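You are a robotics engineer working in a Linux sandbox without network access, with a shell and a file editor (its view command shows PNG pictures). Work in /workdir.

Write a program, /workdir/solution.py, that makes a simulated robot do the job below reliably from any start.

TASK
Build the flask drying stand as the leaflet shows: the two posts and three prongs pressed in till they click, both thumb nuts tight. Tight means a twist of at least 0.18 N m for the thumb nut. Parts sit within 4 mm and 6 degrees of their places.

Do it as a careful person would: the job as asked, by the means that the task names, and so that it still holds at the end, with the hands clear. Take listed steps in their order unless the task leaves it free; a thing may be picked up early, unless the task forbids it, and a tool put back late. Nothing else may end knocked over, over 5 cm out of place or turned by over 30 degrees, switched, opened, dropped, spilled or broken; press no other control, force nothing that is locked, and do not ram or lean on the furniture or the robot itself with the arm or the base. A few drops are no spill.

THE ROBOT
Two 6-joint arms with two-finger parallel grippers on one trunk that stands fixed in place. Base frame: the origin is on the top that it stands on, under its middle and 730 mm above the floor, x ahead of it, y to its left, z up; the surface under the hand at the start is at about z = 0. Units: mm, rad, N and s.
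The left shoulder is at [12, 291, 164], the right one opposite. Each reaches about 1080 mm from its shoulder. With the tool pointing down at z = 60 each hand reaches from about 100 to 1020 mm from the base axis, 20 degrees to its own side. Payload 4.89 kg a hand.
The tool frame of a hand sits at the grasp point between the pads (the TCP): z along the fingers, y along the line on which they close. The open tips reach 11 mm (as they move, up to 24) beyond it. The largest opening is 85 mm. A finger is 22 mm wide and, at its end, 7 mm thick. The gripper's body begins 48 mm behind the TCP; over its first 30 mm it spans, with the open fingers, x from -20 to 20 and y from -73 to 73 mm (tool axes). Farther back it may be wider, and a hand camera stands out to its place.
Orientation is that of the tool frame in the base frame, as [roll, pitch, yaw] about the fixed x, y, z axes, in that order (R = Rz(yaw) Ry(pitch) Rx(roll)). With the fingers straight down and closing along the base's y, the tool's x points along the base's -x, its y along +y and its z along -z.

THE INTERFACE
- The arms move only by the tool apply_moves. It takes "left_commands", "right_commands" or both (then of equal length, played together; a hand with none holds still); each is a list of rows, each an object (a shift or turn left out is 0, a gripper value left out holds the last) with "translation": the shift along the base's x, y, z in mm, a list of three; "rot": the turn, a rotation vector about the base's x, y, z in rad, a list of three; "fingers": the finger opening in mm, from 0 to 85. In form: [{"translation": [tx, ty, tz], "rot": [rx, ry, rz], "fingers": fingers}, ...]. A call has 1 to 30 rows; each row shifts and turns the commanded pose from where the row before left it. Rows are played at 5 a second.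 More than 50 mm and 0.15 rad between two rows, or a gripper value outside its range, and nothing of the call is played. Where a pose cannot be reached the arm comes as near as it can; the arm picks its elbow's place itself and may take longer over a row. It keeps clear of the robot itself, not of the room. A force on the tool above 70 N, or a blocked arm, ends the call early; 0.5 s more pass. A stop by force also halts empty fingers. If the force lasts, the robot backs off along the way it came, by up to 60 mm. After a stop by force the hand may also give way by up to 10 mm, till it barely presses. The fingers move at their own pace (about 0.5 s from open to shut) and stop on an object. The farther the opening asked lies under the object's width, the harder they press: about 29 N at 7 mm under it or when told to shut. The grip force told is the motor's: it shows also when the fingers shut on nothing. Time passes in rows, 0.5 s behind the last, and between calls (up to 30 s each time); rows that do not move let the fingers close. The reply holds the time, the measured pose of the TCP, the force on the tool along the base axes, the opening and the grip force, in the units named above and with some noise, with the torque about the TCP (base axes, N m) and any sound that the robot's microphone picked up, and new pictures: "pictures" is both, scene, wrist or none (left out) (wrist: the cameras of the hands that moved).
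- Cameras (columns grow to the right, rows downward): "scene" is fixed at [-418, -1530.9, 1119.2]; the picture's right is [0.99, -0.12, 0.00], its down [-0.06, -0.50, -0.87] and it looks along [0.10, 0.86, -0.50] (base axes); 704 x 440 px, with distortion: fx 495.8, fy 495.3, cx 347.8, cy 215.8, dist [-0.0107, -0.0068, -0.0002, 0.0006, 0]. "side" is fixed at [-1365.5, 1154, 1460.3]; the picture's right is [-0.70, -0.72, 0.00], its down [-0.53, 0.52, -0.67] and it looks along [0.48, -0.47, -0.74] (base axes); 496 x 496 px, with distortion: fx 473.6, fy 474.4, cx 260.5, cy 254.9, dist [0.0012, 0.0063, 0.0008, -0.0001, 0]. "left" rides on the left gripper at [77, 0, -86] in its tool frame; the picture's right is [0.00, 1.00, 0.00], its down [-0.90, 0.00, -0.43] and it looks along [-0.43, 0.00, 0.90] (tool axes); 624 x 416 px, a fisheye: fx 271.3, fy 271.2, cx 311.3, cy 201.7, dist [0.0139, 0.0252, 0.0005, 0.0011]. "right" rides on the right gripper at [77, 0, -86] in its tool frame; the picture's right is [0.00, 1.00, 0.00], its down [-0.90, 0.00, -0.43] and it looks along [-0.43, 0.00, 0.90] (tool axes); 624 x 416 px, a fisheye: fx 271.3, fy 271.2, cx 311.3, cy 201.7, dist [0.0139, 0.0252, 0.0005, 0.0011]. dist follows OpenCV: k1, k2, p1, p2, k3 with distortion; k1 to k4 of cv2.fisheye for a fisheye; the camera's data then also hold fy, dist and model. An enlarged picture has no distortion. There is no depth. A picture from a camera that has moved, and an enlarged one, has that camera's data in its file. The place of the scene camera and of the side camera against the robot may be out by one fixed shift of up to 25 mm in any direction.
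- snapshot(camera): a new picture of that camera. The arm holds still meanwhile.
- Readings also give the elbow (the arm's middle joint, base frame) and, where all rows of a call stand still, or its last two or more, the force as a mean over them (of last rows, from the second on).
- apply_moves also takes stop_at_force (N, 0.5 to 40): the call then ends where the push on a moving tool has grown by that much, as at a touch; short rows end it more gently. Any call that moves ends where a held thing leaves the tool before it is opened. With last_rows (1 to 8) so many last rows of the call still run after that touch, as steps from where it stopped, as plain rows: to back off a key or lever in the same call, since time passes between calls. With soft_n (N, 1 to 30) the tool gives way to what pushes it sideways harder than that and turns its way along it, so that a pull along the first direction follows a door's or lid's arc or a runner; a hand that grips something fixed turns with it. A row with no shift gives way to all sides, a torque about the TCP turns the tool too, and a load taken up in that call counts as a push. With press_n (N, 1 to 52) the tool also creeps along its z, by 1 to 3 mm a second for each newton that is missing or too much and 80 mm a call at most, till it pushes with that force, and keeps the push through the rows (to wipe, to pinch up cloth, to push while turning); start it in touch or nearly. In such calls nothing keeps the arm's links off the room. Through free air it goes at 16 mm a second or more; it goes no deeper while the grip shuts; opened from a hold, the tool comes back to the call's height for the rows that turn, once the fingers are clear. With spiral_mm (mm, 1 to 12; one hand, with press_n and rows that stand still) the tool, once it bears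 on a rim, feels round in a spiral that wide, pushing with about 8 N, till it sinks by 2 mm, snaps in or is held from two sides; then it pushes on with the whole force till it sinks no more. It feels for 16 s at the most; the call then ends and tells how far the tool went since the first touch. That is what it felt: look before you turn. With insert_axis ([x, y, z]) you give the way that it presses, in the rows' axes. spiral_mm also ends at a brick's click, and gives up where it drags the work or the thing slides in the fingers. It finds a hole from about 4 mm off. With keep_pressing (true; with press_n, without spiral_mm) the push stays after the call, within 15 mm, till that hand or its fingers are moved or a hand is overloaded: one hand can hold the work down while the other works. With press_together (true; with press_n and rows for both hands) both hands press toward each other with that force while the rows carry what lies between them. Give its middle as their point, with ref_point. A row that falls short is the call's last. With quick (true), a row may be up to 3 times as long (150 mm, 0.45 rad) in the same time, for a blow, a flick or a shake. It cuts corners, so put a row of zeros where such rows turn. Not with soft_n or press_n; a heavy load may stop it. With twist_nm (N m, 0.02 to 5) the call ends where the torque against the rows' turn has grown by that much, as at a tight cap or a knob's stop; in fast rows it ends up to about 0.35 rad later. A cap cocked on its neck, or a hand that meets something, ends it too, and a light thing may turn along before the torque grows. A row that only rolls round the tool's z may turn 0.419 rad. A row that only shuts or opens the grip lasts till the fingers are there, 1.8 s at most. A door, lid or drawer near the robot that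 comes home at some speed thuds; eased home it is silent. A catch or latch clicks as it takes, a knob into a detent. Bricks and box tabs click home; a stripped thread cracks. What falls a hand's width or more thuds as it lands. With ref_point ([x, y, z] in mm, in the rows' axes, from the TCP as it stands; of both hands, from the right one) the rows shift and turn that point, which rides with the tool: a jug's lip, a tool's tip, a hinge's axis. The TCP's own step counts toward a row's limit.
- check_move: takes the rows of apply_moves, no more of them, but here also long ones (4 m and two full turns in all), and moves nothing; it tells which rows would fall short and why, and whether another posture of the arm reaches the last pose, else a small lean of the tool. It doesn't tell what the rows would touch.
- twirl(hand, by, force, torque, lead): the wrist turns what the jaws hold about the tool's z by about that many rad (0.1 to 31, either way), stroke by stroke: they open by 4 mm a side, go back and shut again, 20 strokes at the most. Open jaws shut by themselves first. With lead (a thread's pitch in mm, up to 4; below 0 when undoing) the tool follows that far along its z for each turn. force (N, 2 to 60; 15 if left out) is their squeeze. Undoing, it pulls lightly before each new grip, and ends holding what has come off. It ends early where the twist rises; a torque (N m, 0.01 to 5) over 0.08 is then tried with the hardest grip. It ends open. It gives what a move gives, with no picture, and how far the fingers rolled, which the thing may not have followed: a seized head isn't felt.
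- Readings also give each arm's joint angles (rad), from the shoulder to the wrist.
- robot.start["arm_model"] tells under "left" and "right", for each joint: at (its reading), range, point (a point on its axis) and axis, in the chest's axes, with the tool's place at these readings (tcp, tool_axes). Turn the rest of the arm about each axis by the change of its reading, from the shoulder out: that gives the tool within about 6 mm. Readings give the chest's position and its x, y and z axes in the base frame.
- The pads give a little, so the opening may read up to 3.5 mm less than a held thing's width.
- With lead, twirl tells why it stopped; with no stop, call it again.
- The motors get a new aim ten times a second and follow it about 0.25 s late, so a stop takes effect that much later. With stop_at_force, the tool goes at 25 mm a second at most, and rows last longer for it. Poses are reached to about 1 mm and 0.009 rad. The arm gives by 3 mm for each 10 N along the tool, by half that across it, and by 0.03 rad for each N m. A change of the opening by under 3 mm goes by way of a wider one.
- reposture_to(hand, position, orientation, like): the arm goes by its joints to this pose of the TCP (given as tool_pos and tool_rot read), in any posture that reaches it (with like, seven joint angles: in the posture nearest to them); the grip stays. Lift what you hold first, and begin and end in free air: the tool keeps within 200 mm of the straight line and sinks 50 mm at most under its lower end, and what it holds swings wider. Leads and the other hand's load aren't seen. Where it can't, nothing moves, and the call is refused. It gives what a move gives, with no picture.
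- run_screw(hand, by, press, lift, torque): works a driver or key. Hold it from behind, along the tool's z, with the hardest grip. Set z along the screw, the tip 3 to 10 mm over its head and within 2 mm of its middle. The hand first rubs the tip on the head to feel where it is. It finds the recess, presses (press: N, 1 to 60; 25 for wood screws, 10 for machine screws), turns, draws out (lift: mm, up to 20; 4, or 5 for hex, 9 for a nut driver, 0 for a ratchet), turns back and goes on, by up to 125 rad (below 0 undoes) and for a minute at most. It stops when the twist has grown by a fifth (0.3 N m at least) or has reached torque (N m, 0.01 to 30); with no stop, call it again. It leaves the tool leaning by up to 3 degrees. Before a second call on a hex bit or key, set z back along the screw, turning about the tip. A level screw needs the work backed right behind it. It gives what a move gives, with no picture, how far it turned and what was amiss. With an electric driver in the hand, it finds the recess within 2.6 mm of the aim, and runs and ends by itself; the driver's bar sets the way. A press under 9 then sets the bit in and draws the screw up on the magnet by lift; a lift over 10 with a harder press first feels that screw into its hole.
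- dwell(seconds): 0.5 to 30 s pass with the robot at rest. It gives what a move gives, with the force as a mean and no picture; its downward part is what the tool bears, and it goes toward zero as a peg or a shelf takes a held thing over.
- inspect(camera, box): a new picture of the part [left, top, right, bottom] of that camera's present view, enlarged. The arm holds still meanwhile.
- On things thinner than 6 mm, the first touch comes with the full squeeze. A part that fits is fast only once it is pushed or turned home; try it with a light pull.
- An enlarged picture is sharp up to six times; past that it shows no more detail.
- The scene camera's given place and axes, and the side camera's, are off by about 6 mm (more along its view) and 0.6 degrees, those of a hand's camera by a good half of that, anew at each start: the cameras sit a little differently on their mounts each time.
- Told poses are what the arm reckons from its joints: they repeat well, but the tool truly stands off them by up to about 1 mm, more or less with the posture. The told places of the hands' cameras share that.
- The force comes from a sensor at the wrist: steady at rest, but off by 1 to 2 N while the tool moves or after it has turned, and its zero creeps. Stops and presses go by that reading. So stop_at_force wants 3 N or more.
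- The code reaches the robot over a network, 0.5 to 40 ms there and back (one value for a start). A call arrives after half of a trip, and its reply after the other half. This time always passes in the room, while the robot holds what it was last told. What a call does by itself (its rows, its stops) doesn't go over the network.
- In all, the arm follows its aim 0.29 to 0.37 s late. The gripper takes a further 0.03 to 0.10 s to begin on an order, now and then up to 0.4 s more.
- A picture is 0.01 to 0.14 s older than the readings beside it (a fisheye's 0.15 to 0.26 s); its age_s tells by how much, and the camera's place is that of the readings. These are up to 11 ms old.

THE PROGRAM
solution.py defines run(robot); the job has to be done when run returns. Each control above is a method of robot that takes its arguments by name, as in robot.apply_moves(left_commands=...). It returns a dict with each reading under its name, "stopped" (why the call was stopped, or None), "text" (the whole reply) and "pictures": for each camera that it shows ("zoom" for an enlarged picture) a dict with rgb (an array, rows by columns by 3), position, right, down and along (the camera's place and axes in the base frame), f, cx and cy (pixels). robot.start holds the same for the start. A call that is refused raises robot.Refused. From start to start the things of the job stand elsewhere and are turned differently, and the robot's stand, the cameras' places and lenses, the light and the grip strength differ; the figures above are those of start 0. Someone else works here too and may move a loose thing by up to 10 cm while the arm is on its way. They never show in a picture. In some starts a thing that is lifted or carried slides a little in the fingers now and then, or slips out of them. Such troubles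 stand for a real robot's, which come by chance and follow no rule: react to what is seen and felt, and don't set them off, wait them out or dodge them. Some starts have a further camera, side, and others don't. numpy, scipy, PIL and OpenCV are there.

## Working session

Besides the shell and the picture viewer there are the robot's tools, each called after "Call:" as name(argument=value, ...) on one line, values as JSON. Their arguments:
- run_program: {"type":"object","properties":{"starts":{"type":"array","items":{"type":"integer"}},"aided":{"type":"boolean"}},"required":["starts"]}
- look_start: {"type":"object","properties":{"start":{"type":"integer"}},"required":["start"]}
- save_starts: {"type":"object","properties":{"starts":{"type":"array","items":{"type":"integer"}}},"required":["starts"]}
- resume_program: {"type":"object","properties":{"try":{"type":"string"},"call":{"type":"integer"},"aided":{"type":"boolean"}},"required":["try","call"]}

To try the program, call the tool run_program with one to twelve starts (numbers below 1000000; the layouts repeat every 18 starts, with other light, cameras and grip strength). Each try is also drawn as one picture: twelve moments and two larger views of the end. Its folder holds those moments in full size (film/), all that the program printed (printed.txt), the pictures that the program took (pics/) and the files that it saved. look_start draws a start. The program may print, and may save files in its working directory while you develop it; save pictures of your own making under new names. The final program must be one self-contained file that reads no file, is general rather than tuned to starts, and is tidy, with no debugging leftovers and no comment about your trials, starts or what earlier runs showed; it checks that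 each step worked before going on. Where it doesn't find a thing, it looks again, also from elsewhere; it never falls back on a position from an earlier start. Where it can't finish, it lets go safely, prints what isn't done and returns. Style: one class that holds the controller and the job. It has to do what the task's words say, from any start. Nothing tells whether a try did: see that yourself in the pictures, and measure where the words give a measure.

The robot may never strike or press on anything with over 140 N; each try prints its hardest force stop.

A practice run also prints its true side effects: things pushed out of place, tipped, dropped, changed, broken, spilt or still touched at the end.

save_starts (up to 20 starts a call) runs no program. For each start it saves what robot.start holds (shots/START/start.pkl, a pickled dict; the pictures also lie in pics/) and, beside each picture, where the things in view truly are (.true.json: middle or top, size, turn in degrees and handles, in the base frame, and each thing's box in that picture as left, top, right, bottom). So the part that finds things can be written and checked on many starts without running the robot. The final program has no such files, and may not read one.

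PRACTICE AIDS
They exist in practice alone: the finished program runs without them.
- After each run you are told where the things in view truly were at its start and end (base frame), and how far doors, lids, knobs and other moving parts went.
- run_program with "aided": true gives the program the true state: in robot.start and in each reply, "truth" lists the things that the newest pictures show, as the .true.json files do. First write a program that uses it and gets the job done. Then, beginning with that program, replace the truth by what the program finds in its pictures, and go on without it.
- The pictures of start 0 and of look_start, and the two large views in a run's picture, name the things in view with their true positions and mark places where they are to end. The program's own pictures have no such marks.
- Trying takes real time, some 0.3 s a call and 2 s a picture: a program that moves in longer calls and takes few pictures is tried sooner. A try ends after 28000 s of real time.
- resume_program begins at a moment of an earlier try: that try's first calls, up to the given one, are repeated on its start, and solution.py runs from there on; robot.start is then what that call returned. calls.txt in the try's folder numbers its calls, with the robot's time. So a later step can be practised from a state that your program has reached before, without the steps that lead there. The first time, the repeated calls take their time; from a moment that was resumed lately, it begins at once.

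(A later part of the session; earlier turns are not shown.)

```bash
cd /workdir; ls; wc -l src/*; cat mk.sh; cat tail.py
```

```text
__pycache__
b1.py
b2.py
b3.py
b4.py
br.py
c1.py
c2.py
c3.py
c4.py
cal.py
cr.py
d1.py
d2.py
d3.py
d3_0.pkl
d3_1.pkl
d3r.py
d4.py
d5.py
d5a.txt
d5b.txt
dd.py
dv.py
e1.py
ed.py
ex.py
ex2.py
ex3.py
ex4.py
extra.py
extra_drop.py
feat.pkl
fk.py
g1.py
g2.py
g3.py
geo.py
gl.py
gl2.py
h1.py
kin.py
lf.py
lg.sh
lib0.py
main.py
mk.sh
mont.py
mv.py
nw.pkl
nw.py
nw2.py
p1.py
p1_0.txt
p1_1.txt
p2.py
p3.py
pics
q.py
runs
sh.py
sh2.py
shots
solution.py
src
src_v1
src_v2
src_v3
src_v4
start0
t1.py
t_survey.py
tail.py
truth.py
v
   200 src/a_geom.py
   204 src/b_parts.py
   318 src/b_vision.py
   241 src/c_motion.py
    92 src/d_see.py
   264 src/e_find.py
   176 src/f_plan.py
   384 src/g_job.py
  1879 total
#!/bin/bash
# mk.sh [final | resume RUN CALL] ; extra.py (if there) is appended to dev builds
cd /workdir; cat src/*.py > main.py
if [ "$1" = final ]; then cp main.py solution.py; else cat main.py tail.py > solution.py; [ -f extra.py ] && cat extra.py >> solution.py; fi
if [ "$1" = resume ]; then python3 -c "
import pickle,glob
m=pickle.load(open(glob.glob('runs/$2*')[0]+'/marks.pkl','rb')); print('RESUME=%r'%pickle.dumps(m[$3]))" >> solution.py; fi
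python3 -m py_compile solution.py && wc -l solution.py


# ======== development tracing
import pickle, time, copy, traceback
_TN={'leaflet':'drying stand leaflet','base':'drying stand base','holder':'peg holder','grid':'draining grid','shelf':'slotted shelf','cup':'brush cup','nut':'thumb nut','post':'square post','prong':'flask prong'}
np.set_printoptions(suppress=True,precision=2,linewidth=250)
class Traced(StandBuilder):
    hush=0
    def loose_fit(s,*a):
        s.hush=1
        try: return super().loose_fit(*a)
        finally: s.hush=0
    def __init__(s,robot):
        s.log=open('log.txt','w'); s.n=0; s.depth=0; s.states={}; s.truth=[]; s.marks={}
        super().__init__(robot)
    def say(s,*a): s.log.write(' '*s.depth+' '.join(str(x) for x in a)+'\n'); s.log.flush()
    def state(s):
        return dict(readings={a:b for a,b in s.readings.items() if a not in('pictures','arm_model','text')},things={n:(None if t.pose is None else t.pose.copy(),t.carrier) for n,t in s.things.items()},flags={n:(t.found,t.done) for n,t in s.things.items()},catches=s.catches,mount=copy.deepcopy(s.mount_error),colour=dict(s.table_colour))
    def call(s,control,**k):
        if control in('snapshot','inspect'): s.states[s.n+1]=dict(s.state(),control=control,args=k)
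        try: r=super().call(control,**k)
        except Exception as e:
            s.say('#REFUSED',control,e); raise
        s.n+=1
        h=k.get('hand') or k.get('camera') or ('left' if 'left_commands' in k else 'right' if 'right_commands' in k else s.hand_at_work())
        if control in('snapshot','inspect'):
            s.states[s.n]['truth']=r.get('truth')
            s.say('#%d'%s.n,control,h,k.get('box',''),('HEARD '+r['heard']) if r.get('heard') else '')
            if control=='snapshot' and r.get('truth'): s.truth=r['truth']
        else:
            o={a:b for a,b in k.items() if not a.endswith('commands') and a!='hand'}; rows=k.get(h+'_commands',[])
            s.say('#%d'%s.n,'t%.0f'%r['t'],control if control!='apply_moves' else 'mv%d'%len(rows),h[0],o or '',r[h+'_tool_pos'],'F',r[h+'_ft_force'],'Tz',r[h+'_wrist_torque'][2],'g',r[h+'_finger_gap'],('STOP '+r['stopped'][:110]) if r['stopped'] else '',('HEARD '+r['heard']) if r.get('heard') else '',*[l[:150] for l in r['text'].split('\n') if 'since the first touch' in l])
        return r
    def err(s,thing):
        if not s.known(thing): return 'unknown'
        P=s.pose_of(thing); c=carry(P,thing.kind.middle); out='at %s yaw %.1f tilt %.1f'%(c.round(1),np.degrees(np.arctan2(P[1,0],P[0,0])),np.degrees(np.arccos(np.clip(P[2,2],-1,1))))
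        tr=[t for t in s.truth if t['name']==_TN[thing.name.split()[0]]]
        if tr:
            t=min(tr,key=lambda t:length(c-t['centre'])); out+=' | TRUE d %s yaw %s tilt %s'%((c-t['centre']).round(1),t['yaw'],t.get('tilt'))
        return out
def _wrap(name):
    f=getattr(StandBuilder,name)
    def g(s,*a,**k):
        th=[x for x in a if hasattr(x,'kind')]; t0=time.process_time()
        quiet=name in('fit','plan','candidates','twist_home','room_to_roll')
        if name=='install': s.marks[s.n]=s.state()
        if not quiet: s.say('>',name,*[x.name for x in th],*[x for x in a if isinstance(x,(str,int))]); s.depth+=1
        try: r=f(s,*a,**k)
        except Exception as e:
            if not quiet: s.depth-=1
            s.say('< EXC',name,repr(e)[:200]); raise
        if not quiet: s.depth-=1
        if name=='fit' and s.hush: pass
        elif name=='fit': s.say('fit',th[0].name,'q %.2f seen %.2f'%(r.quality,r.seen),'moved',(r.pose-a[2])[:3,3],(1000*rotation_between(a[2],r.pose)).round(0),('mount %s strain %.1f'%(r.mount,r.strain)) if 'mount' in k else '')
        elif name=='candidates':
            if len(a)<3 or a[2]!=12 or r[0][0]<0.75: s.say('cand',th[0].name,a[2:3],[(round(x[0],2),*x[1][:2,3].round().tolist()) for x in r[:3]])
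        elif name=='plan': s.say('plan',th[0].name,r and (r.hand,r.contact[:3,3].round(),'tilt %.0f'%np.degrees(np.arccos(min(1,-r.contact[2,2]))),'cost %.1f'%r.cost),'%.1fs'%(time.process_time()-t0))
        elif name in('track','spot','measure_in_hand','in_place','examine'): s.say('<',name,r,s.err(th[0]),('inhand %s pitch %.1f'%(th[0].pose[:3,3],np.degrees(np.arctan2(th[0].pose[0,2],-th[0].pose[2,2])))) if th[0].carrier in HANDS else '')
        elif name=='glimpse': s.say('<',name,None if r is None else (carry(r,th[0].kind.middle).round(),attitude(r)))
        elif r is not None and not r: s.say('<',name,r)
        return r
    setattr(Traced,name,g)
for _n in 'fit plan candidates track spot measure_in_hand calibrate pick grasp bring insert tighten twist_home push_home install shift_aside measure_base sits lose stand_back in_place glimpse examine set_down'.split():
    if hasattr(StandBuilder,_n): _wrap(_n)
RESUME=None
def run(robot):
    s=Traced(robot)
    try:
        if RESUME:
            st=pickle.loads(RESUME); s.mount_error=st['mount']; s.table_colour=st['colour']; s.calibrated=set(HANDS); s.catches=st['catches']
            for n,t in s.things.items(): (t.pose,t.carrier),(t.found,t.done)=st['things'][n],st['flags'][n]
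            s.look_round=lambda:True; _i=s.install; s.install=lambda t:t.done or _i(t)
        s.build()
    except Exception: s.say(traceback.format_exc()); __import__('builtins').print(traceback.format_exc()[-300:])
    finally: pickle.dump(s.states,open('states.pkl','wb')); pickle.dump(s.marks,open('marks.pkl','wb'))
```

```bash
cd /workdir; cat src/a_geom* src/b_parts*
```

```text
"""Builds the flask drying stand with two arms and their hand cameras.

Order of the leaflet: grid, cup, two posts, shelf, two thumb nuts, three prongs.
Each part is found in a picture, gripped, measured in the hand, felt into its
place and checked there. Lengths are mm, angles rad, poses 4 x 4 matrices.
"""
from itertools import cycle, product
from types import SimpleNamespace

import cv2
import numpy as np
from scipy.ndimage import binary_dilation
from scipy.spatial.transform import Rotation

# ---------------------------------------------------------------- geometry

UP = np.array([0.0, 0.0, 1.0])
DOWN = np.diag([-1.0, 1.0, -1.0, 1.0])


def shift(x=0.0, y=0.0, z=0.0):
    pose = np.eye(4)
    pose[:3, 3] = x, y, z
    return pose


def turn(x=0.0, y=0.0, z=0.0):
    pose = np.eye(4)
    pose[:3, :3] = cv2.Rodrigues(np.array([x, y, z], float))[0]
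    return pose


def inverse(pose):
    return np.linalg.inv(pose)


def carry(pose, points):
    """Points of a pose's own frame in the frame that the pose is given in."""
    points = np.asarray(points, float)
    if pose.ndim == 2:
        return points @ pose[:3, :3].T + pose[:3, 3]
    return points @ pose[:, :3, :3].transpose(0, 2, 1) + pose[:, None, :3, 3]


def rotation_between(start, end):
    return Rotation.from_matrix(end[:3, :3] @ start[:3, :3].T).as_rotvec()


def length(vectors):
    return np.linalg.norm(vectors, axis=-1)


def unit(vectors):
    return vectors / (length(vectors)[..., None] + 1e-12)


def approach(tool):
    """The steepest way up from a tool pose that does not lead across the pads."""
    return unit(UP - tool[2, 1] * tool[:3, 1])


def straight(start, end, step=12.0):
    """Poses along a straight move, both ends included."""
    travel, twist = end[:3, 3] - start[:3, 3], rotation_between(start, end)
    count = max(1, int(np.ceil(max(length(travel), 330 * length(twist)) / step)))
    share = np.linspace(0, 1, count + 1)[:, None]
    poses = np.tile(start, (count + 1, 1, 1))
    poses[:, :3, :3] = Rotation.from_rotvec(share * twist).as_matrix() @ start[:3, :3]
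    poses[:, :3, 3] += share * travel
    return poses


def block(x, y, low, high, half_x, half_y=None, corner=0.0):
    """An upright prism with rounded corners; round if only one half width is given."""
    if half_y is None:
        half_y = corner = half_x
    return x, y, low, high, half_x, half_y, corner


def rim(x, y, z, half_x, half_y=None, corner=0.0):
    """Points round a level rounded rectangle or circle."""
    if half_y is None:
        half_y = corner = half_x
    angle = (np.arange(48) // 12 + np.arange(48) % 12 / 11) * np.pi / 2
    side = np.repeat([[1, 1], [-1, 1], [-1, -1], [1, -1]], 12, axis=0)
    flat = side * [half_x - corner, half_y - corner] + corner * np.c_[np.cos(angle), np.sin(angle)]
    return np.unique(np.c_[flat + [x, y], np.full(48, z)].round(6), axis=0)


def distance_to_blocks(points, pose, blocks):
    """Distance from each point to the nearest of a thing's blocks (below 0 inside)."""
    x, y, low, high, half_x, half_y, corner = np.array(blocks, float).T
    local = carry(inverse(pose), points.reshape(-1, 3))
    out_x = abs(local[:, :1] - x) - half_x + corner
    out_y = abs(local[:, 1:2] - y) - half_y + corner
    out_z = abs(local[:, 2:] - (low + high) / 2) - (high - low) / 2
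    flat = np.hypot(np.maximum(out_x, 0), np.maximum(out_y, 0)) - corner
    distance = np.hypot(np.maximum(flat, 0), np.maximum(out_z, 0))
    return distance.min(axis=1).reshape(points.shape[:-1])


# ---------------------------------------------------------------- the robot's shape

HANDS = ('left', 'right')
MIRROR = {'left': np.array([1.0, -1.0, 1.0]), 'right': np.ones(3)}
SHOULDER = np.array([60.0, -420.0, 164.0])
UPPER_ARM, FOREARM, WRIST_OFFSET, WRIST_LINK, HAND_LENGTH = 425.0, 392.0, 134.0, 100.0, 242.0
CAMERA = np.array([[77.0, 0.0, -86.0]])
JOINT_LOW = np.array([-2.9, -1.6, 0.2, -1.1, 0.35, -2.98])
JOINT_HIGH = np.array([2.9, 1.9, 2.77, 4.7, 2.8, 2.98])
ARM_RADII = np.array([84, 74, 62] + [58, 60, 62] + [24] * 3 + [52] * 9 + [60] * 3 + [46] * 8 + [44] * 4, float)
PEDESTAL, HOUSING, UPPER_PARTS, FOREARM_PARTS, WRIST_PARTS = 3, 9, 18, slice(21, 28), 29
PARKINGS = [np.array([swing, lean, bend, lean + bend, np.pi / 2, 0.0])
            for swings in ((-1.8, -2.3, -2.75, -1.2), (-0.8, -0.4, 0.0, 0.4))
            for lean, bend in ((-0.25, 1.6), (0.3, 0.7), (-0.2, 1.0), (-0.6, 1.6)) for swing in swings]
PEDESTALS = ((60, -420, 100), (60, 420, 100), (0, 0, 70))
MAST = np.array([[0, 0, 20, 52], [15, 0, 95, 42], [-45, 0, 110, 36]]
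                + [[20 - 0.19 * z, 0, z, 26] for z in range(130, 1000, 25)], float)


def finger_reach(gap):
    """How far the finger tips stand beyond the TCP at this opening."""
    return np.sqrt(57.1 ** 2 - (gap / 2 - 4.9) ** 2) - 32


def hand_spheres(gap):
    """The hand as spheres (x, y, z, radius) in the tool frame."""
    tip, half = finger_reach(gap), gap / 2
    spheres = [[0, 0, z, 43] for z in (-255, -215, -180, -145, -112)]
    spheres += [[-46, 0, -105, 24], [50, 0, -112, 14], [85, 0, -103, 22]]
    for side in (-1, 1):
        spheres += [[0, side * 24, -72, 27], [0, side * (58 + 0.12 * gap), -72, 17],
                    [0, side * (half + 24), tip - 52, 16], [0, side * (half + 9), tip - 47, 13],
                    [0, side * (41 + 0.31 * gap), tip / 2 - 62, 16]]
        spheres += [[x, side * (half + out), tip - back, radius] for x in (-6, 6)
                    for out, back, radius in ((4, 5.5, 5.5), (5, 14, 6.5), (7, 23, 7.5), (8, 33, 8))]
    return np.array(spheres, float)


def forward(hand, joints):
    """Tool poses and the middles of the arm's spheres for rows of six joint angles."""
    q = np.atleast_2d(joints).T[:, :, None]
    out = np.hstack([np.cos(q[0]), np.sin(q[0]), 0 * q[0]])
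    across = np.cross(UP, out)
    shoulder = SHOULDER + 0 * out
    elbow = shoulder + UPPER_ARM * (out * np.sin(q[1]) + UP * np.cos(q[1]))
    cuff = elbow + FOREARM * (out * np.sin(q[1] + q[2]) + UP * np.cos(q[1] + q[2]))
    pitch = q[1] + q[2] - q[3]
    back = UP * np.sin(pitch) - out * np.cos(pitch)
    knuckle = cuff + WRIST_OFFSET * across
    z = np.sin(q[4]) * np.cross(back, across) + np.cos(q[4]) * across
    x = np.cos(q[5]) * back + np.sin(q[5]) * np.cross(z, back)
    tcp = knuckle - WRIST_LINK * back + HAND_LENGTH * z
    middles = [shoulder + UP * rise for rise in (-134, -70, 10)]
    middles += [shoulder + across * offset for offset in (70, 115, 155)]
    middles += [shoulder + 193 * across + 42 * (out * np.sin(angle) - UP * np.cos(angle)) for angle in (-0.9, 0, 0.9)]
    middles += [shoulder + 138 * across + t * (elbow - shoulder) for t in np.linspace(0.1, 0.9, 9)]
    middles += [elbow + across * offset for offset in (145, 75, 7)]
    middles += [elbow + 7 * across + t * (cuff - elbow) for t in np.linspace(0.12, 0.9, 8)]
    middles += [cuff, cuff + 65 * across, knuckle + 8 * back, knuckle - 50 * back]
    mirror = MIRROR[hand]
    poses = np.tile(np.eye(4), (len(out), 1, 1))
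    poses[:, :3] = np.stack([x * mirror, np.cross(z * mirror, x * mirror), z * mirror, tcp * mirror], axis=2)
    return poses, np.stack(middles, axis=1) * mirror


def joints_for(hand, poses):
    """Joint angles for tool poses, elbow up; NaN where a pose is out of reach."""
    poses = poses.reshape(-1, 4, 4)
    x, z, tcp = (poses[:, :3, column] * MIRROR[hand] for column in (0, 2, 3))
    wrist = tcp - HAND_LENGTH * z - SHOULDER
    with np.errstate(invalid='ignore'):
        swing = np.arctan2(wrist[:, 1], wrist[:, 0]) - np.arcsin(WRIST_OFFSET / length(wrist[:, :2]))
        out = np.c_[np.cos(swing), np.sin(swing), 0 * swing]
        across = np.cross(UP, out)
        back = unit(np.cross(across, z))
        knuckle = wrist + WRIST_LINK * back
        far, high = (knuckle * out).sum(axis=1), knuckle[:, 2]
        bend = np.arccos((far ** 2 + high ** 2 - UPPER_ARM ** 2 - FOREARM ** 2) / (2 * UPPER_ARM * FOREARM))
        lean = np.arctan2(far, high) - np.arctan2(FOREARM * np.sin(bend), UPPER_ARM + FOREARM * np.cos(bend))
        pitch = np.arctan2(back[:, 2], -(back * out).sum(axis=1))
        joints = np.c_[swing, lean, bend, lean + bend - pitch, np.arccos((z * across).sum(axis=1)),
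                       np.arctan2((x * np.cross(z, back)).sum(axis=1), (x * back).sum(axis=1))]
        joints[~((joints > JOINT_LOW) & (joints < JOINT_HIGH)).all(axis=1)] = np.nan
    return joints


def gaps_between(middles, radii, other_middles, other_radii):
    """For each posture, the least gap between two sets of spheres."""
    square = ((middles ** 2).sum(axis=-1)[..., None] + (other_middles ** 2).sum(axis=-1)[..., None, :]
              - 2 * middles @ np.swapaxes(other_middles, -1, -2))
    return (np.sqrt(np.maximum(square, 0)) - radii[:, None] - other_radii).min(axis=(1, 2))


def other_hand(hand):
    return HANDS[hand == 'left']


def row(travel=(0, 0, 0), twist=(0, 0, 0)):
    return {'translation': [float(value) for value in travel], 'rot': [float(value) for value in twist]}


# ---------------------------------------------------------------- the things of the job
#
# Each kind has its origin under its middle, z up as it stands in the finished stand.
# blocks: its bulk. turns: its symmetry about z. width, spots: where the pads take it.
# lead_in: how far above its seat it meets the stand. push: the force that seats it.
# held: its outlines as seen in the hand. looks: how it shows from above when it stands
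# upright, lies on its side (its -x upward) or stands on its head.

UPRIGHT, LYING, UPSIDE_DOWN = 1, 0, -1


def attitude(pose):
    return round(0.7 * pose[2, 2])


def points(xs, ys, zs):
    return np.array(list(product(xs, ys, zs)), float)


def hull(*rims):
    return np.vstack(rims)


def look(probes, around, edges=(), leans=(), sway=(0.01, 0.01)):
    """probes: groups of points that show a colour; around: the same for what lies beside the thing.

    edges: convex outlines, each with the cue that tells its inside from its outside.
    leans: turns about x and y in which it may come to rest on other things; sway: its scatter about these.
    """
    return SimpleNamespace(probes=probes, around=around, edges=list(edges), leans=[(0, 0), *leans], sway=sway)


def kind(blocks, looks, held=(), turns=1, **handling):
    corners = np.vstack([rim(x, y, z, a, b, corner) for x, y, low, high, a, b, corner in blocks for z in (low, high)])
    return SimpleNamespace(blocks=blocks, looks=looks, held=list(held or looks[UPRIGHT].edges), turns=turns, corners=corners,
                           middle=(corners.min(axis=0) + corners.max(axis=0)) / 2, **handling)


def beside(colour, half_x, half_y, z):
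    """Probes along the four sides of a level rectangle."""
    shares = np.array([-0.6, 0, 0.6])
    return [(colour, np.vstack([points(half_x * shares, [-half_y, half_y], [z]), points([-half_x, half_x], half_y * shares, [z])]))]


SQUARE_SOCKETS = ((-100, 45), (100, 45))
ROUND_SOCKETS = ((-95, -36), (-30, -36), (35, -36))
RING = (97, -36)
PLATE_TOP = 24.0
PLATE_LEANS = dict(leans=[(0, 0.22), (0, 0.44), (0.4, 0)], sway=(0.2, 0.15))
PLATE_SPOTS = [(x, 0, 5) for x in (0, -30, 30, -60, 60)]
CUP_WALL, CUP_MOUTH = hull(rim(0, 0, 0.5, 24), rim(0, 0, 69.6, 24)), rim(0, 0, 69.6, 21)
KNURL, HUB = hull(rim(0, 0, 5, 13.7), rim(0, 0, 17.4, 13.7)), hull(rim(0, 0, 0, 7.7), rim(0, 0, 5, 7.7))
STUD = hull(rim(0, 0, 125, 2.9), rim(0, 0, 144.5, 2.9), rim(0, 0, 146, 2))
PRONG_TIP = hull(rim(0, 0, 102, 6.5), *[rim(0, 0, 124.5 + 4 * np.sin(angle), 2.5 + 4 * np.cos(angle))
                                       for angle in np.linspace(0, np.pi / 2, 5)])
COLLAR, ROD = hull(rim(0, 0, 12.7, 7.7), rim(0, 0, 24, 7.7), rim(0, 0, 25, 6.7)), hull(rim(0, 0, 25, 4), rim(0, 0, 102, 4))
LEAFLET_FACE = shift(y=-95.5) @ turn(x=-0.468)
LEAFLET_EDGES = [(carry(LEAFLET_FACE, points([-210, 210], [0], [0.5, 297])), 'cool')]
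LEAFLET_STEPS = [0, 5, 11, 18, 28, 42, 60, 80, 100, 125, 150, 175, 200, 230, 266]

KINDS = {
    'leaflet': kind(
        [block(0, low / 4, 0, high, 211, 96.5 - low / 4) for low, high in zip(LEAFLET_STEPS, LEAFLET_STEPS[1:])],
        {UPRIGHT: look(
            [('pale', carry(LEAFLET_FACE, points(xs, [0], zs)))
             for xs, zs in ((range(-190, 60, 38), [10]), ([-200], [30, 70, 110]), ([200], [30, 70, 110]),
                            (range(-150, 151, 50), [70, 110, 150]))]
            + [('deep', carry(LEAFLET_FACE, points([98, 118, 138, 158], [0], [26, 40])))],
            [('wood', points(range(-190, 191, 38), [-108], [0]))]
            + [('wood', points([x], [-98, -90, -82], [0])) for x in (-226, 226)])}),
    'base': kind(
        [block(0, 0, 0, PLATE_TOP, 130, 75, 3), block(*RING, 0, 33, 28)]
        + [block(x, y, 0, 52, 11.2, 11.2, 5) for x, y in SQUARE_SOCKETS]
        + [block(x, y, 0, 40, 8.9) for x, y in ROUND_SOCKETS],
        {UPRIGHT: look(
            [('pale', np.vstack([points([-65, -20, 20, 65], [8, 35, 66], [24]), points([-121, 121], [8], [24]),
                                 points([-120, -62, 2, 60], [-67], [24])])),
             ('dark', np.array([[x, y, 42] for x, y in SQUARE_SOCKETS] + [[x, y, 33] for x, y in ROUND_SOCKETS], float))],
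            beside('wood', 144.5, 89.5, 10),
            [(hull(*[rim(x, y, z, 11.15, 11.15, 5) for z in (24, 52)]), 'dark') for x, y in SQUARE_SOCKETS]
            + [(hull(rim(x, y, 24, 8.9), rim(x, y, 38.3, 8.9), rim(x, y, 39.8, 7.9)), 'dark') for x, y in ROUND_SOCKETS]
            + [(hull(rim(*RING, 24, 28), rim(*RING, 33, 28)), 'dark'),
               (hull(*[rim(0, 0, z, 130, 75, 2) for z in (1, 23.5)]), 'cool')])}),
    'holder': kind(
        [block(0, 0, 0, 19, 125, 25)],
        {UPRIGHT: look([], [('not green', np.vstack([rim(x, 0, 122, 24)[::6] for x in (0, 50, 100)]))])}),
    'grid': kind(
        [block(0, 0, 0, 10, 91, 28)],
        {UPRIGHT: look(
            [('green', np.vstack([points([-65, 0, 65], [-19, 19], [10]), points([-87, -32, 32, 87], [-24, 24], [10])]))],
            beside('not green', 100.5, 37.5, 5),
            [(hull(rim(0, 0, 0, 91, 28), rim(0, 0, 10, 91, 28)), 'green')]
            + [(rim(x, 0, 10, 9.45), 'gap in green') for x in (-65, 0, 65)], **PLATE_LEANS)},
        turns=2, width=56, spots=PLATE_SPOTS, lead_in=16, push=6),
    'shelf': kind(
        [block(0, 0, 0, 10, 118, 28)],
        {UPRIGHT: look(
            [('pale', np.vstack([points([-111, -88, 88, 111], [-20, 20], [10]), points([-44, 0, 44], [-24, 24], [10])]))],
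            beside('wood', 127.5, 37.5, 5),
            [(rim(0, 0, 10, 118, 28), 'white')] + [(rim(x, 0, 9.8, 3.5), 'gap in white') for x in (-100, 100)]
            + [(rim(12.5 * k, 0, 10, 1.9, 20.8), 'gap in white') for k in (-6, -3, 0, 3, 6)], **PLATE_LEANS)},
        turns=2, width=56, spots=PLATE_SPOTS, lead_in=21, push=6),
    'cup': kind(
        [block(0, 0, 0, 70, 24)],
        {UPRIGHT: look([('blue', rim(0, 0, 68, 20)[::4]), ('deep', points([-10, 10], [-10, 10], [50, 66]))],
                       beside('not blue', 38.5, 38.5, 10), [(rim(0, 0, 69.6, 24), 'blue'), (CUP_MOUTH, 'gap in white')]),
         LYING: look([('blue', points([0], [-19, 0, 19], [5, 35, 65]))],
                     [('not blue', np.vstack([points([0], [-32, 32], [10, 35, 60]), points([0], [-15, 15], [-12, 82])]))],
                     [(CUP_WALL, 'blue'), (CUP_MOUTH, 'gap in white')], [(0, 0.35), (0, -0.35)], (0.01, 0.15)),
         UPSIDE_DOWN: look([('blue', np.vstack([rim(0, 0, 2, 20)[::4], [[0, 0, 2]]]))],
                           beside('not blue', 38.5, 38.5, 60), [(CUP_WALL, 'blue')])},
        [(rim(0, 0, 69.6, 24), 'blue'), (CUP_MOUTH, 'gap in white'), (CUP_WALL, 'blue')],
        turns=12, width=48, spots=[(0, 0, 60), (0, 0, 40)], lead_in=9, push=6),
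    'nut': kind(
        [block(0, 0, 0, 18, 14)],
        {UPRIGHT: look([('dark', np.vstack([rim(0, 0, 11, 10)[::6], [[0, 0, 11]]]))],
                       beside('not dark', 24, 24, 9), [(KNURL, 'dark')]),
         LYING: look([('dark', np.vstack([points([0], [-11, 0, 11], [8, 15]), points([0], [-4, 4], [2])]))],
                     [('not dark', np.vstack([points([0], [-20, 20], [5, 14]), points([0], [-9, 0, 9], [-6, 24])]))],
                     [(KNURL, 'dark'), (HUB, 'dark')]),
         UPSIDE_DOWN: look([('dark', np.vstack([rim(0, 0, 11, 10)[::6], [[0, 0, 11]]]))],
                           beside('not dark', 24, 24, 9), [(KNURL, 'dark'), (rim(0, 0, 0, 3.4), 'hole')])},
        turns=12, width=28, spots=[(0, 0, 10)], lead_in=5, push=5),
    'post': kind(
        [block(0, 0, 0, 125, 7, 7, 1), block(0, 0, 125, 146, 3)],
        {UPRIGHT: look([('steel', np.vstack([points([-4, 4], [-4, 4], [125]), [[0, 0, 132]]]))], beside('wood', 17, 17, 125),
                       [(rim(0, 0, 125, 7, 7, 1), 'cool'), (np.maximum(STUD, [-3, -3, 131]), None)],
                       [(0, 0.3), (0.3, 0)], (0.12, 0.12)),
         LYING: look([('steel', points([-7], [-3, 3], [6, 35, 63, 90, 119])), ('steel', points([0], [0], [131, 136, 141]))],
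                     [('wood', np.vstack([points([-3], [-16, 16], [15, 45, 75, 105]), points([0], [-9, 9], [135, 143]),
                                          points([0], [-3, 3], [-9])]))],
                     [(points([-7], [-6.5, 6.5], [0.5, 124.5]), 'cool'), (STUD, None)], [(0, 0.21), (0, -0.21)], (0.04, 0.12))},
        [(rim(0, 0, 125, 7, 7, 1), None), (STUD, None), (hull(rim(0, 0, 0, 7, 7, 1), rim(0, 0, 125, 7, 7, 1)), None)],
        turns=4, width=14, spots=[(0, 0, 110), (0, 0, 85), (0, 0, 60), (0, 0, 20)], lead_in=28, push=12),
    'prong': kind(
        [block(0, 0, 0, 102, 4), block(0, 0, 12.7, 25, 7.7), block(0, 0, 102, 128.5, 6.5)],
        {UPRIGHT: look([('green', points([0], [0], [110, 116, 122])), ('dark', rim(0, 0, 20, 5)[::8])],
                       [('not green', rim(0, 0, 116, 24)[::6])], [(PRONG_TIP, 'green'), (COLLAR, 'dark')], [(0, 0.28)], (0.12, 0.12)),
         LYING: look([('green', points([0], [-3, 3], [107, 115, 123])), ('dark', points([0], [-3, 3], [16, 22])),
                      ('steel', points([0], [0], range(35, 96, 15)))], [],
                     [(PRONG_TIP, 'green'), (COLLAR, 'dark'), (ROD, None)], [(0, 0.2), (0, -0.2)], (0.01, 0.12))},
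        [(PRONG_TIP, None), (COLLAR, None), (ROD, None)],
        turns=12, width=13.5, spots=[(0, 0, 122), (0, 0, 130), (0, 0, 18)], lead_in=13, push=10),
}

IN_HOLDER = {'post 1': shift(-100, 0, 5), 'post 2': shift(-50, 0, 5),
             'prong 1': shift(0, 0, 6), 'prong 2': shift(50, 0, 6), 'prong 3': shift(100, 0, 6)}
NAMES = ['leaflet', 'base', 'holder', 'grid', 'shelf', 'cup', 'nut 1', 'nut 2'] + list(IN_HOLDER)
SEATS = {'grid': shift(-30, -36, PLATE_TOP), 'cup': shift(*RING, PLATE_TOP),
         'post 1': shift(-100, 45, PLATE_TOP), 'post 2': shift(100, 45, PLATE_TOP), 'shelf': shift(0, 45, 149),
         'nut 1': shift(-100, 45, 159), 'nut 2': shift(100, 45, 159),
         'prong 1': shift(-95, -36, 27), 'prong 2': shift(-30, -36, 27), 'prong 3': shift(35, -36, 27)}
THREAD, STROKE, TIGHT, TWIST_AIM = 6.4, 2.6, 0.21, 0.3
ATTEMPTS = 14
SHIFT_STEP, TURN_STEP = 1.05, 0.0087
OPENING = 18.0
TILTS = np.radians(np.arange(-180, 180, 15))
LOOKOUTS = [(420, -150, 180), (400, -150, -90), (450, -400, -150), (330, -50, 90), (200, 200, 180), (400, -150, 0)]
TABLE = (-220.0, 780.0, -720.0, 840.0)
TRAVEL_FLOOR = 195.0
UNSEEN_ZONES = {'leaflet': [block(600, 0, 0, 270, 190, 430)],
                'holder': [block(330, y, 0, 155, 100, 170) for y in (-440, 440)]}


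def span(blocks):
    """Radius of a ball about a thing's origin that holds all its blocks."""
    return max(np.sqrt((abs(x) + a) ** 2 + (abs(y) + b) ** 2 + high ** 2) for x, y, _, high, a, b, _ in blocks)


def spheres_of(shape, pose):
    """Spheres (x, y, z, radius) that fill a thing at this pose."""
    spheres = []
    for x, y, low, high, half_x, half_y, _ in shape.blocks:
        half = np.array([half_x, half_y, (high - low) / 2])
        radius = half.min()
        axes = [np.linspace(radius - size, size - radius, 1 + int(np.ceil((size - radius) / max(radius, 9))))
                for size in half]
        middles = carry(pose, points(*axes) + [x, y, (low + high) / 2])
        spheres.append(np.c_[middles, np.full(len(middles), radius + 1)])
    return np.vstack(spheres)


def rest(shape, way, lean=(0, 0), height=0.0):
    """A thing's pose in this attitude and lean, its middle over the origin and its lowest point at that height."""
    pose = turn(*lean) @ turn(y=np.arccos(way)) @ shift(*-shape.middle)
    return shift(z=height - carry(pose, shape.corners)[:, 2].min()) @ pose


def heading(shape, pose):
    """The level frame at a thing's middle, turned as the thing is from its rest."""
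    level = pose @ turn(y=-np.arccos(attitude(pose)))
    return shift(*carry(pose, shape.middle)) @ turn(z=np.arctan2(level[1, 0], level[0, 0]))


def laid_flat(shape, pose, level=0.0):
    """The nearest pose in which a thing rests squarely on a surface at this height."""
    return shift(z=level - carry(pose, shape.middle)[2]) @ heading(shape, pose) @ rest(shape, attitude(pose))


def apart(shape, pose, other):
    """How far a thing's corners are apart between two poses, at the most."""
    return length(carry(pose, shape.corners) - carry(other, shape.corners)).max()
```

```bash
cd /workdir; cat src/b_vision*
```

```text
# ---------------------------------------------------------------- pictures

def camera_pose(view):
    """The camera's true pose: the told one, mended by its mount error (mm and mrad, tool axes)."""
    axes = view.tool[:3, :3]
    pose = turn(*(axes @ view.error[3:] / 1000)) @ view.told
    pose[:3, 3] = view.told[:3, 3] + axes @ view.error[:3]
    return pose


def lens_radius(view, angle):
    k1, k2, k3, k4 = view.lens
    square = angle * angle
    return angle * (1 + square * (k1 + square * (k2 + square * (k3 + square * k4))))


def project(view, points):
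    """Pixels (column, row) of points in the base frame."""
    camera = camera_pose(view)
    local = (points - camera[:3, 3]) @ camera[:3, :3]
    if view.lens is None:
        scale = 1 / np.maximum(local[..., 2], 1e-3)
    else:
        radius = np.hypot(local[..., 0], local[..., 1]) + 1e-9
        scale = lens_radius(view, np.arctan2(radius, local[..., 2])) / radius
    return local[..., :2] * scale[..., None] * view.focal + view.centre


def rays_of(view, pixels):
    """Unit directions, in the base frame, in which a fisheye picture's pixels look."""
    flat = (pixels - view.centre) / view.focal
    angles = np.linspace(0, 1.5, 200)
    angle = np.interp(length(flat), lens_radius(view, angles), angles)[..., None]
    return np.concatenate([unit(flat) * np.sin(angle), np.cos(angle)], axis=-1) @ camera_pose(view)[:3, :3].T


def in_picture(view, pixels, border=2.0):
    height, width = view.size
    inside = ((pixels >= border) & (pixels <= np.array([width, height]) - 1 - border)).all(axis=-1)
    return inside if view.lens is None else inside & (length(pixels - view.centre) < 305)


def distance_to_hit(origin, rays, pose, blocks):
    """How far each ray goes till it meets one of a thing's blocks, taken as boxes; inf if never."""
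    reach, result = span(blocks), np.full(len(rays), np.inf)
    towards = pose[:3, 3] - origin
    near = np.flatnonzero(rays @ towards > np.sqrt(max(towards @ towards - reach ** 2, 0)) - 1e9 * (length(towards) < reach))
    start, step = -towards @ pose[:3, :3], 1 / (rays[near] @ pose[:3, :3] + 1e-12)
    for x, y, low, high, half_x, half_y, _ in blocks:
        first = ([x - half_x, y - half_y, low] - start) * step
        second = ([x + half_x, y + half_y, high] - start) * step
        enter, leave = np.minimum(first, second).max(axis=1), np.maximum(first, second).min(axis=1)
        result[near] = np.where((enter < leave) & (enter > 0), np.minimum(result[near], enter), result[near])
    return result


def free_sight(view, rays, occluders):
    """How far one sees along each ray; nothing counts as seen in front of the hand's own fingers."""
    origin = camera_pose(view)[:3, 3]
    towards = view.spheres[:, :3] - origin
    along = rays @ towards.T
    touch = np.sqrt(np.maximum(length(towards) ** 2 - view.spheres[:, 3] ** 2, 1.0))
    depth = np.where(along > touch, along - view.spheres[:, 3], np.inf).min(axis=1)
    for pose, blocks in occluders:
        depth = np.minimum(depth, distance_to_hit(origin, rays, pose, blocks))
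    return np.where(np.isfinite(distance_to_hit(origin, rays, view.tool, view.fingers)), 0.0, depth)


def finger_blocks(gap):
    """The outline of the gripper as its camera sees it, in the tool frame."""
    tip, half = finger_reach(gap), gap / 2
    blocks = [block(0, 0, -105, -46, 22, 48)]
    for side in (-1, 1):
        blocks += [block(0, side * (half + 4), tip - 40, tip + 1, 12, 5),
                   block(0, side * (half + 10), tip - 44, tip - 12, 12, 6),
                   block(0, side * (half + 17), tip - 75, tip - 36, 17, 20),
                   block(0, side * (42 + 0.2 * gap), -90, tip - 56, 21, 30)]
    return blocks


def in_sight(view, points, occluders):
    towards = points - camera_pose(view)[:3, 3]
    return in_picture(view, project(view, points)) & (free_sight(view, unit(towards), occluders) > length(towards) - 0.3)


WOOD = np.array([1.246, 1.0, 0.712], np.float32)


def table_colour(rgb):
    """The colour of the table's wood in a picture, or None if too little of it shows."""
    pixels = rgb[::3, ::3].reshape(-1, 3).astype(np.float32) + 8
    red, green, blue = pixels.T
    wood = pixels[(red > 1.12 * green) & (green > 1.2 * blue) & (red > 60)]
    return np.median(wood, axis=0) if len(wood) > 0.04 * len(pixels) else None


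def ramp(values, low, high):
    return np.clip((values - low) / (high - low), 0, 1)


def colour_maps(image):
    """For each colour name, how much each pixel of a balanced picture is of it."""
    red, green, blue = np.log(image).transpose(2, 0, 1)
    light = (red + green + blue) / 3
    maps = {'green': ramp(green - np.maximum(red, blue), 0.06, 0.18),
            'blue': ramp(blue - np.maximum(red, green), 0.1, 0.28)}
    plain, warm = (1 - maps['green']) * (1 - maps['blue']), ramp(red - blue, 0.18, 0.36)
    maps['wood'] = plain * warm * ramp(light, -1.2, -0.8)
    maps['steel'] = plain * (1 - warm)
    maps['pale'] = maps['steel'] * ramp(light, -0.7, -0.35)
    maps['dark'] = plain * ramp(-light, 0.5, 0.85)
    maps.update({'not ' + name: 1 - maps[name] for name in ('green', 'blue', 'dark')})
    maps['deep'] = np.max([maps['green'], maps['blue'], maps['dark']], axis=0)
    return maps


def coarse_rays(view):
    """The rays of every third pixel as a list, and the shape of that picture."""
    height, width = view.size
    pixels = np.stack(np.meshgrid(np.arange(0, width + 3, 3.0), np.arange(0, height + 3, 3.0)), axis=-1)
    return rays_of(view, pixels).reshape(-1, 3), pixels.shape[:2]


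def depth_map(view, occluders):
    """How far one sees at every third pixel; not at all towards what the view is blind to."""
    rays, shape = coarse_rays(view)
    depth = free_sight(view, rays, occluders).reshape(shape).astype(np.float32)
    if view.blind:
        hidden = np.isfinite(free_sight(view, rays, view.blind)).reshape(shape)
        depth[binary_dilation(hidden)] = 0
    return depth


def against_plate(view, base):
    """The view's colours with the grey base plate taken as ground: only what outshines it counts as pale or steel."""
    rays, shape = coarse_rays(view)
    plate = np.isfinite(distance_to_hit(camera_pose(view)[:3, 3], rays, base, KINDS['base'].blocks[:1])).reshape(shape)
    plate = binary_dilation(plate).repeat(3, axis=0).repeat(3, axis=1)[1:view.size[0] + 1, 1:view.size[1] + 1]
    colours, light = dict(view.colours), np.log(view.image[..., 2])
    grey = light[plate & (colours['pale'] > 0.5)]
    if len(grey) > 300:
        middle, upper = np.percentile(grey, [45, 68])
        shine = np.where(plate, ramp(light - upper, 0.02, 0.06 + upper - middle), 1).astype(np.float32)
        colours['steel'], colours['pale'] = shine * colours['steel'], shine * colours['pale']
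    colours['wood'] = 1 - colours['steel']
    return colours


def match(views, depths, probes, area, yaws, cell):
    """Lays probes on the table in all these places and yaws; gives the best few as (score, pose)."""
    reach = int(max(length(spots[:, :2]).max() for _, spots in probes) / cell) + 2
    xs, ys = (np.arange(low, high + cell, cell) for low, high in (area[:2], area[2:]))
    wide = [np.arange(-reach, len(axis) + reach) * cell + axis[0] for axis in (xs, ys)]
    levels, layers = {}, {}

    def sighting(view, depth, level):
        plane = np.stack(np.broadcast_arrays(wide[0][:, None], wide[1], level), axis=-1)
        pixels = project(view, plane).astype(np.float32)
        limit = cv2.remap(depth, pixels / 3, None, cv2.INTER_NEAREST)
        return view, pixels, in_picture(view, pixels) & (limit > length(plane - camera_pose(view)[:3, 3]) - 3)

    def layer(colour, level):
        """The colour at this height as the real part, whether it is in sight as the imaginary part."""
        if level not in levels:
            levels[level] = [sighting(view, depth, level) for view, depth in zip(views, depths)]
        if (colour, level) not in layers:
            layers[colour, level] = sum((cv2.remap(view.colours[colour], pixels, None, cv2.INTER_LINEAR) + 1j) * seen
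                                        for view, pixels, seen in levels[level]) / len(views)
        return layers[colour, level]

    scores = np.zeros((len(yaws), len(xs), len(ys)), np.float32)
    for score, yaw in zip(scores, yaws):
        shares, sight = [], 0.0
        for colour, spots in probes:
            total = np.zeros(score.shape, np.complex64)
            for x, y, z in carry(turn(z=yaw), spots):
                i, j = reach + round(x / cell), reach + round(y / cell)
                total += layer(colour, round(z / cell) * cell)[i:i + len(xs), j:j + len(ys)]
            shares.append((total.real + 0.25) / (total.imag + 0.5))
            sight = sight + total.imag / len(spots) / len(probes)
        score[:] = (np.mean(shares, axis=0) + np.min(shares, axis=0)) / 2 * ramp(sight, 0.3, 0.65)
    found = []
    for _ in range(3):
        k, i, j = np.unravel_index(scores.argmax(), scores.shape)
        best, near = scores[k, i, j], int(15 / cell)
        rows, columns = slice(max(0, i - near), i + near + 1), slice(max(0, j - near), j + near + 1)
        turned = (np.asarray(yaws) - yaws[k] + np.pi) % (2 * np.pi) - np.pi
        weights = np.maximum(scores[:, rows, columns] - best + 0.06, 0) * (abs(turned) < 0.25)[:, None, None]
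        weights /= weights.sum()
        x, y = weights.sum(axis=(0, 2)) @ xs[rows], weights.sum(axis=(0, 1)) @ ys[columns]
        found.append((float(best), shift(x, y) @ turn(z=yaws[k] + weights.sum(axis=(1, 2)) @ turned)))
        scores[:, rows, columns] = 0
    return found


CUES = {
    'dark': lambda r, g, b: -(r + g + b) / 3,
    'hole': lambda r, g, b: -np.log(r + g + b) / 4,
    'white': lambda r, g, b: b,
    'gap in white': lambda r, g, b: -b,
    'green': lambda r, g, b: 2.4 * (g - r) / (r + g + b + 0.4),
    'gap in green': lambda r, g, b: 2 * (r - g),
    'blue': lambda r, g, b: 1.8 * (b - r) / (r + g + b + 0.4),
    'cool': lambda r, g, b: 2.4 * (b - r) / (r + g + b + 0.4),
}
RESTING = [8, 8, 0.6, 0.003, 0.003, 0.08]
ROUGH = [8, 8, 8, 0.008, 0.008, 0.08]
MOUNT = [8, 8, 12, 10, 10, 10]
HELD = [1.5, 0.3, 3, 0.004, 0.04, 0.004]
STEP_FILTER = np.arange(-4, 5) * np.exp(-np.arange(-4, 5) ** 2 / 8.0)
STEP_FILTER = (STEP_FILTER / STEP_FILTER[5:].sum()).astype(np.float32)[None]


def outline_samples(view, corners):
    """Points along the outline of a convex body as the camera sees it, and the way on from each."""
    camera = camera_pose(view)
    towards = unit(corners - camera[:3, 3])
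    ahead = unit(towards.mean(axis=0))
    side = unit(np.cross(ahead, camera[:3, 1]))
    flat = towards @ np.c_[side, np.cross(ahead, side)] / np.maximum(towards @ ahead, 0.05)[:, None]
    order = cv2.convexHull((1000 * flat).astype(np.float32), returnPoints=False)[:, 0]
    first, second = corners[order], corners[np.roll(order, -1)]
    walked = np.r_[0, np.cumsum(length(towards[np.roll(order, -1)] - towards[order]))]
    count = int(np.clip(walked[-1] * view.focal[0] / 3, 8, 120))
    at = (np.arange(count) + 0.5) * walked[-1] / count
    index = np.searchsorted(walked, at) - 1
    share = (at - walked[index]) / (walked[index + 1] - walked[index])
    return first[index] + share[:, None] * (second - first)[index], unit(second - first)[index]


def measure_edges(view, edges, pose, occluders, radius):
    """Looks across each outline, this many mm each way, for the step that its cue names; end faces only from their front."""
    parts = [outline_samples(view, carry(pose, corners)) for corners, _ in edges]
    group = np.repeat(np.arange(len(edges)), [len(spots) for spots, _ in parts])
    spots, ways = (np.vstack(column) for column in zip(*parts))
    share = 1 / np.bincount(group)[group]
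    eye = carry(inverse(pose), camera_pose(view)[:3, 3])
    shown = np.array([np.ptp(corners[:, 2]) > 0 or unit(eye - corners.mean(axis=0))[2] * np.sign(corners[0, 2] - 1) > 0.1
                      for corners, _ in edges])
    seen = shown[group] & in_sight(view, spots, occluders)
    if not seen.any():
        return None
    spots, ways, group, share = spots[seen], ways[seen], group[seen], share[seen]
    pixels = project(view, spots)
    tangent = unit(project(view, spots + 0.2 * ways) - pixels)
    normal = tangent[:, ::-1] * [1, -1]
    middles = np.array([carry(pose, corners).mean(axis=0) for corners, _ in edges])[group]
    normal *= np.sign(((pixels - project(view, spots + 0.02 * (middles - spots))) * normal).sum(axis=1))[:, None]
    scale = view.focal[0] / length(spots - camera_pose(view)[:3, 3])
    window = np.maximum(radius * scale, 1.6)
    pace = np.maximum(0.5, np.maximum(window / 18, scale / 12))
    offsets = pace[:, None] * np.arange(-24, 25)
    across = pixels[:, None] + offsets[..., None] * normal[:, None]
    profile = sum(cv2.remap(view.image, (across + side * (pace[:, None] * tangent)[:, None]).astype(np.float32), None,
                            cv2.INTER_LINEAR, borderMode=cv2.BORDER_REPLICATE) for side in (-2, 0, 2)) / 3
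    steps = np.zeros(offsets.shape, np.float32)
    for index in np.unique(group):
        colours, cue = profile[group == index], edges[index][1]
        if cue is None:
            steps[group == index] = length(cv2.filter2D(colours, -1, STEP_FILTER)) / 1.2
        else:
            steps[group == index] = -cv2.filter2D(CUES[cue](*colours.transpose(2, 0, 1)), -1, STEP_FILTER)
    liking = np.where(abs(offsets) <= window[:, None], 1 - 0.4 * (offsets / window[:, None]) ** 2, 0)
    peaks = (steps >= np.roll(steps, 1, axis=1)) & (steps >= np.roll(steps, -1, axis=1))
    best, each = np.clip((steps * liking * peaks).argmax(axis=1), 1, 47), np.arange(len(spots))
    before, strength, after = (steps[each, best + step] for step in (-1, 0, 1))
    offset = offsets[each, best] + pace * np.clip((after - before) / (4 * strength - 2 * (before + after) + 1e-6), -1, 1)
    found = (strength > 0.07) & (abs(offset) <= window + 0.5)
    return SimpleNamespace(spots=carry(inverse(pose), spots), normal=normal, scale=scale, found=found,
                           target=pixels + offset[:, None] * normal, share=share / len(edges),
                           weight=found * ramp(strength, 0.04, 0.25),
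                           chance=np.array([0.15 if cue == 'hole' else 0.62 for _, cue in edges])[group])


def fit_pose(views, edges, guess, spread, occluders, frame, radii=(5, 3, 2, 1.2, 0.8, 0.8), mount=False):
    """Shifts and turns a thing till its outlines lie on the edges in the views.

    spread: how far it may be from the guess along and about the axes of frame (mm, rad).
    mount: whether the camera's mount error is fitted too.
    Of several views each may be out by a little, and the outlines a little too wide, so that depth comes from parallax.
    """
    within, count = inverse(frame) @ guess, len(views)
    errors = np.tile(np.diag(MOUNT), count)[:6 * mount]
    if count > 1:
        errors = np.vstack([errors, np.kron(np.eye(count), 0.7 * np.eye(2, 6)), np.zeros(6 * count)])
    state = np.zeros(6 + len(errors))

    def scene_at(state):
        change = state[:6] * spread
        mended = [SimpleNamespace(**dict(vars(view), error=view.error + error))
                  for view, error in zip(views, (state[6:] @ errors).reshape(count, 6))]
        return frame @ shift(*change[:3]) @ turn(*change[3:]) @ within, mended

    def misses(state):
        pose, mended = scene_at(state)
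        return np.concatenate([((project(view, carry(pose, one.spots)) - one.target) * one.normal).sum(axis=1) / one.scale
                               for view, one in zip(mended, measured) if one]) + 0.2 * state[-1] * (count > 1)

    for radius in radii:
        pose, mended = scene_at(state)
        measured = [measure_edges(view, edges, pose, occluders, radius) for view in mended]
        if not any(measured):
            return SimpleNamespace(pose=guess, quality=0.0, seen=0.0, evidence=0.0, strain=0.0)
        scale, weight, share, found, chance = (np.concatenate([getattr(one, key) for one in measured if one])
                                               for key in ('scale', 'weight', 'share', 'found', 'chance'))
        noise = 0.1 + 0.3 / scale
        for _ in range(3):
            miss = misses(state)
            slopes = np.stack([misses(state + 1e-3 * step) - miss for step in np.eye(len(state))], axis=1) / 1e-3
            trust = weight * np.sqrt(share * len(edges)) / noise ** 2 / (1 + (miss / np.maximum(noise, radius / 4)) ** 2) ** 2
            knowledge = (slopes.T * trust) @ slopes + np.eye(len(state))
            state = state - np.linalg.solve(knowledge, (slopes.T * trust) @ miss + state)
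    good, strain = found & (abs(misses(state)) < 0.25 + 2 * noise), (state[6 + 6 * mount:] ** 2).sum() / count
    return SimpleNamespace(pose=scene_at(state)[0], quality=share @ good / share.sum(), seen=share.sum() / count,
                           evidence=share @ (good - chance) * len(edges) / count - 0.02 * strain, strain=strain,
                           mount=views[0].error + state[6:12] * MOUNT if mount else None)
```

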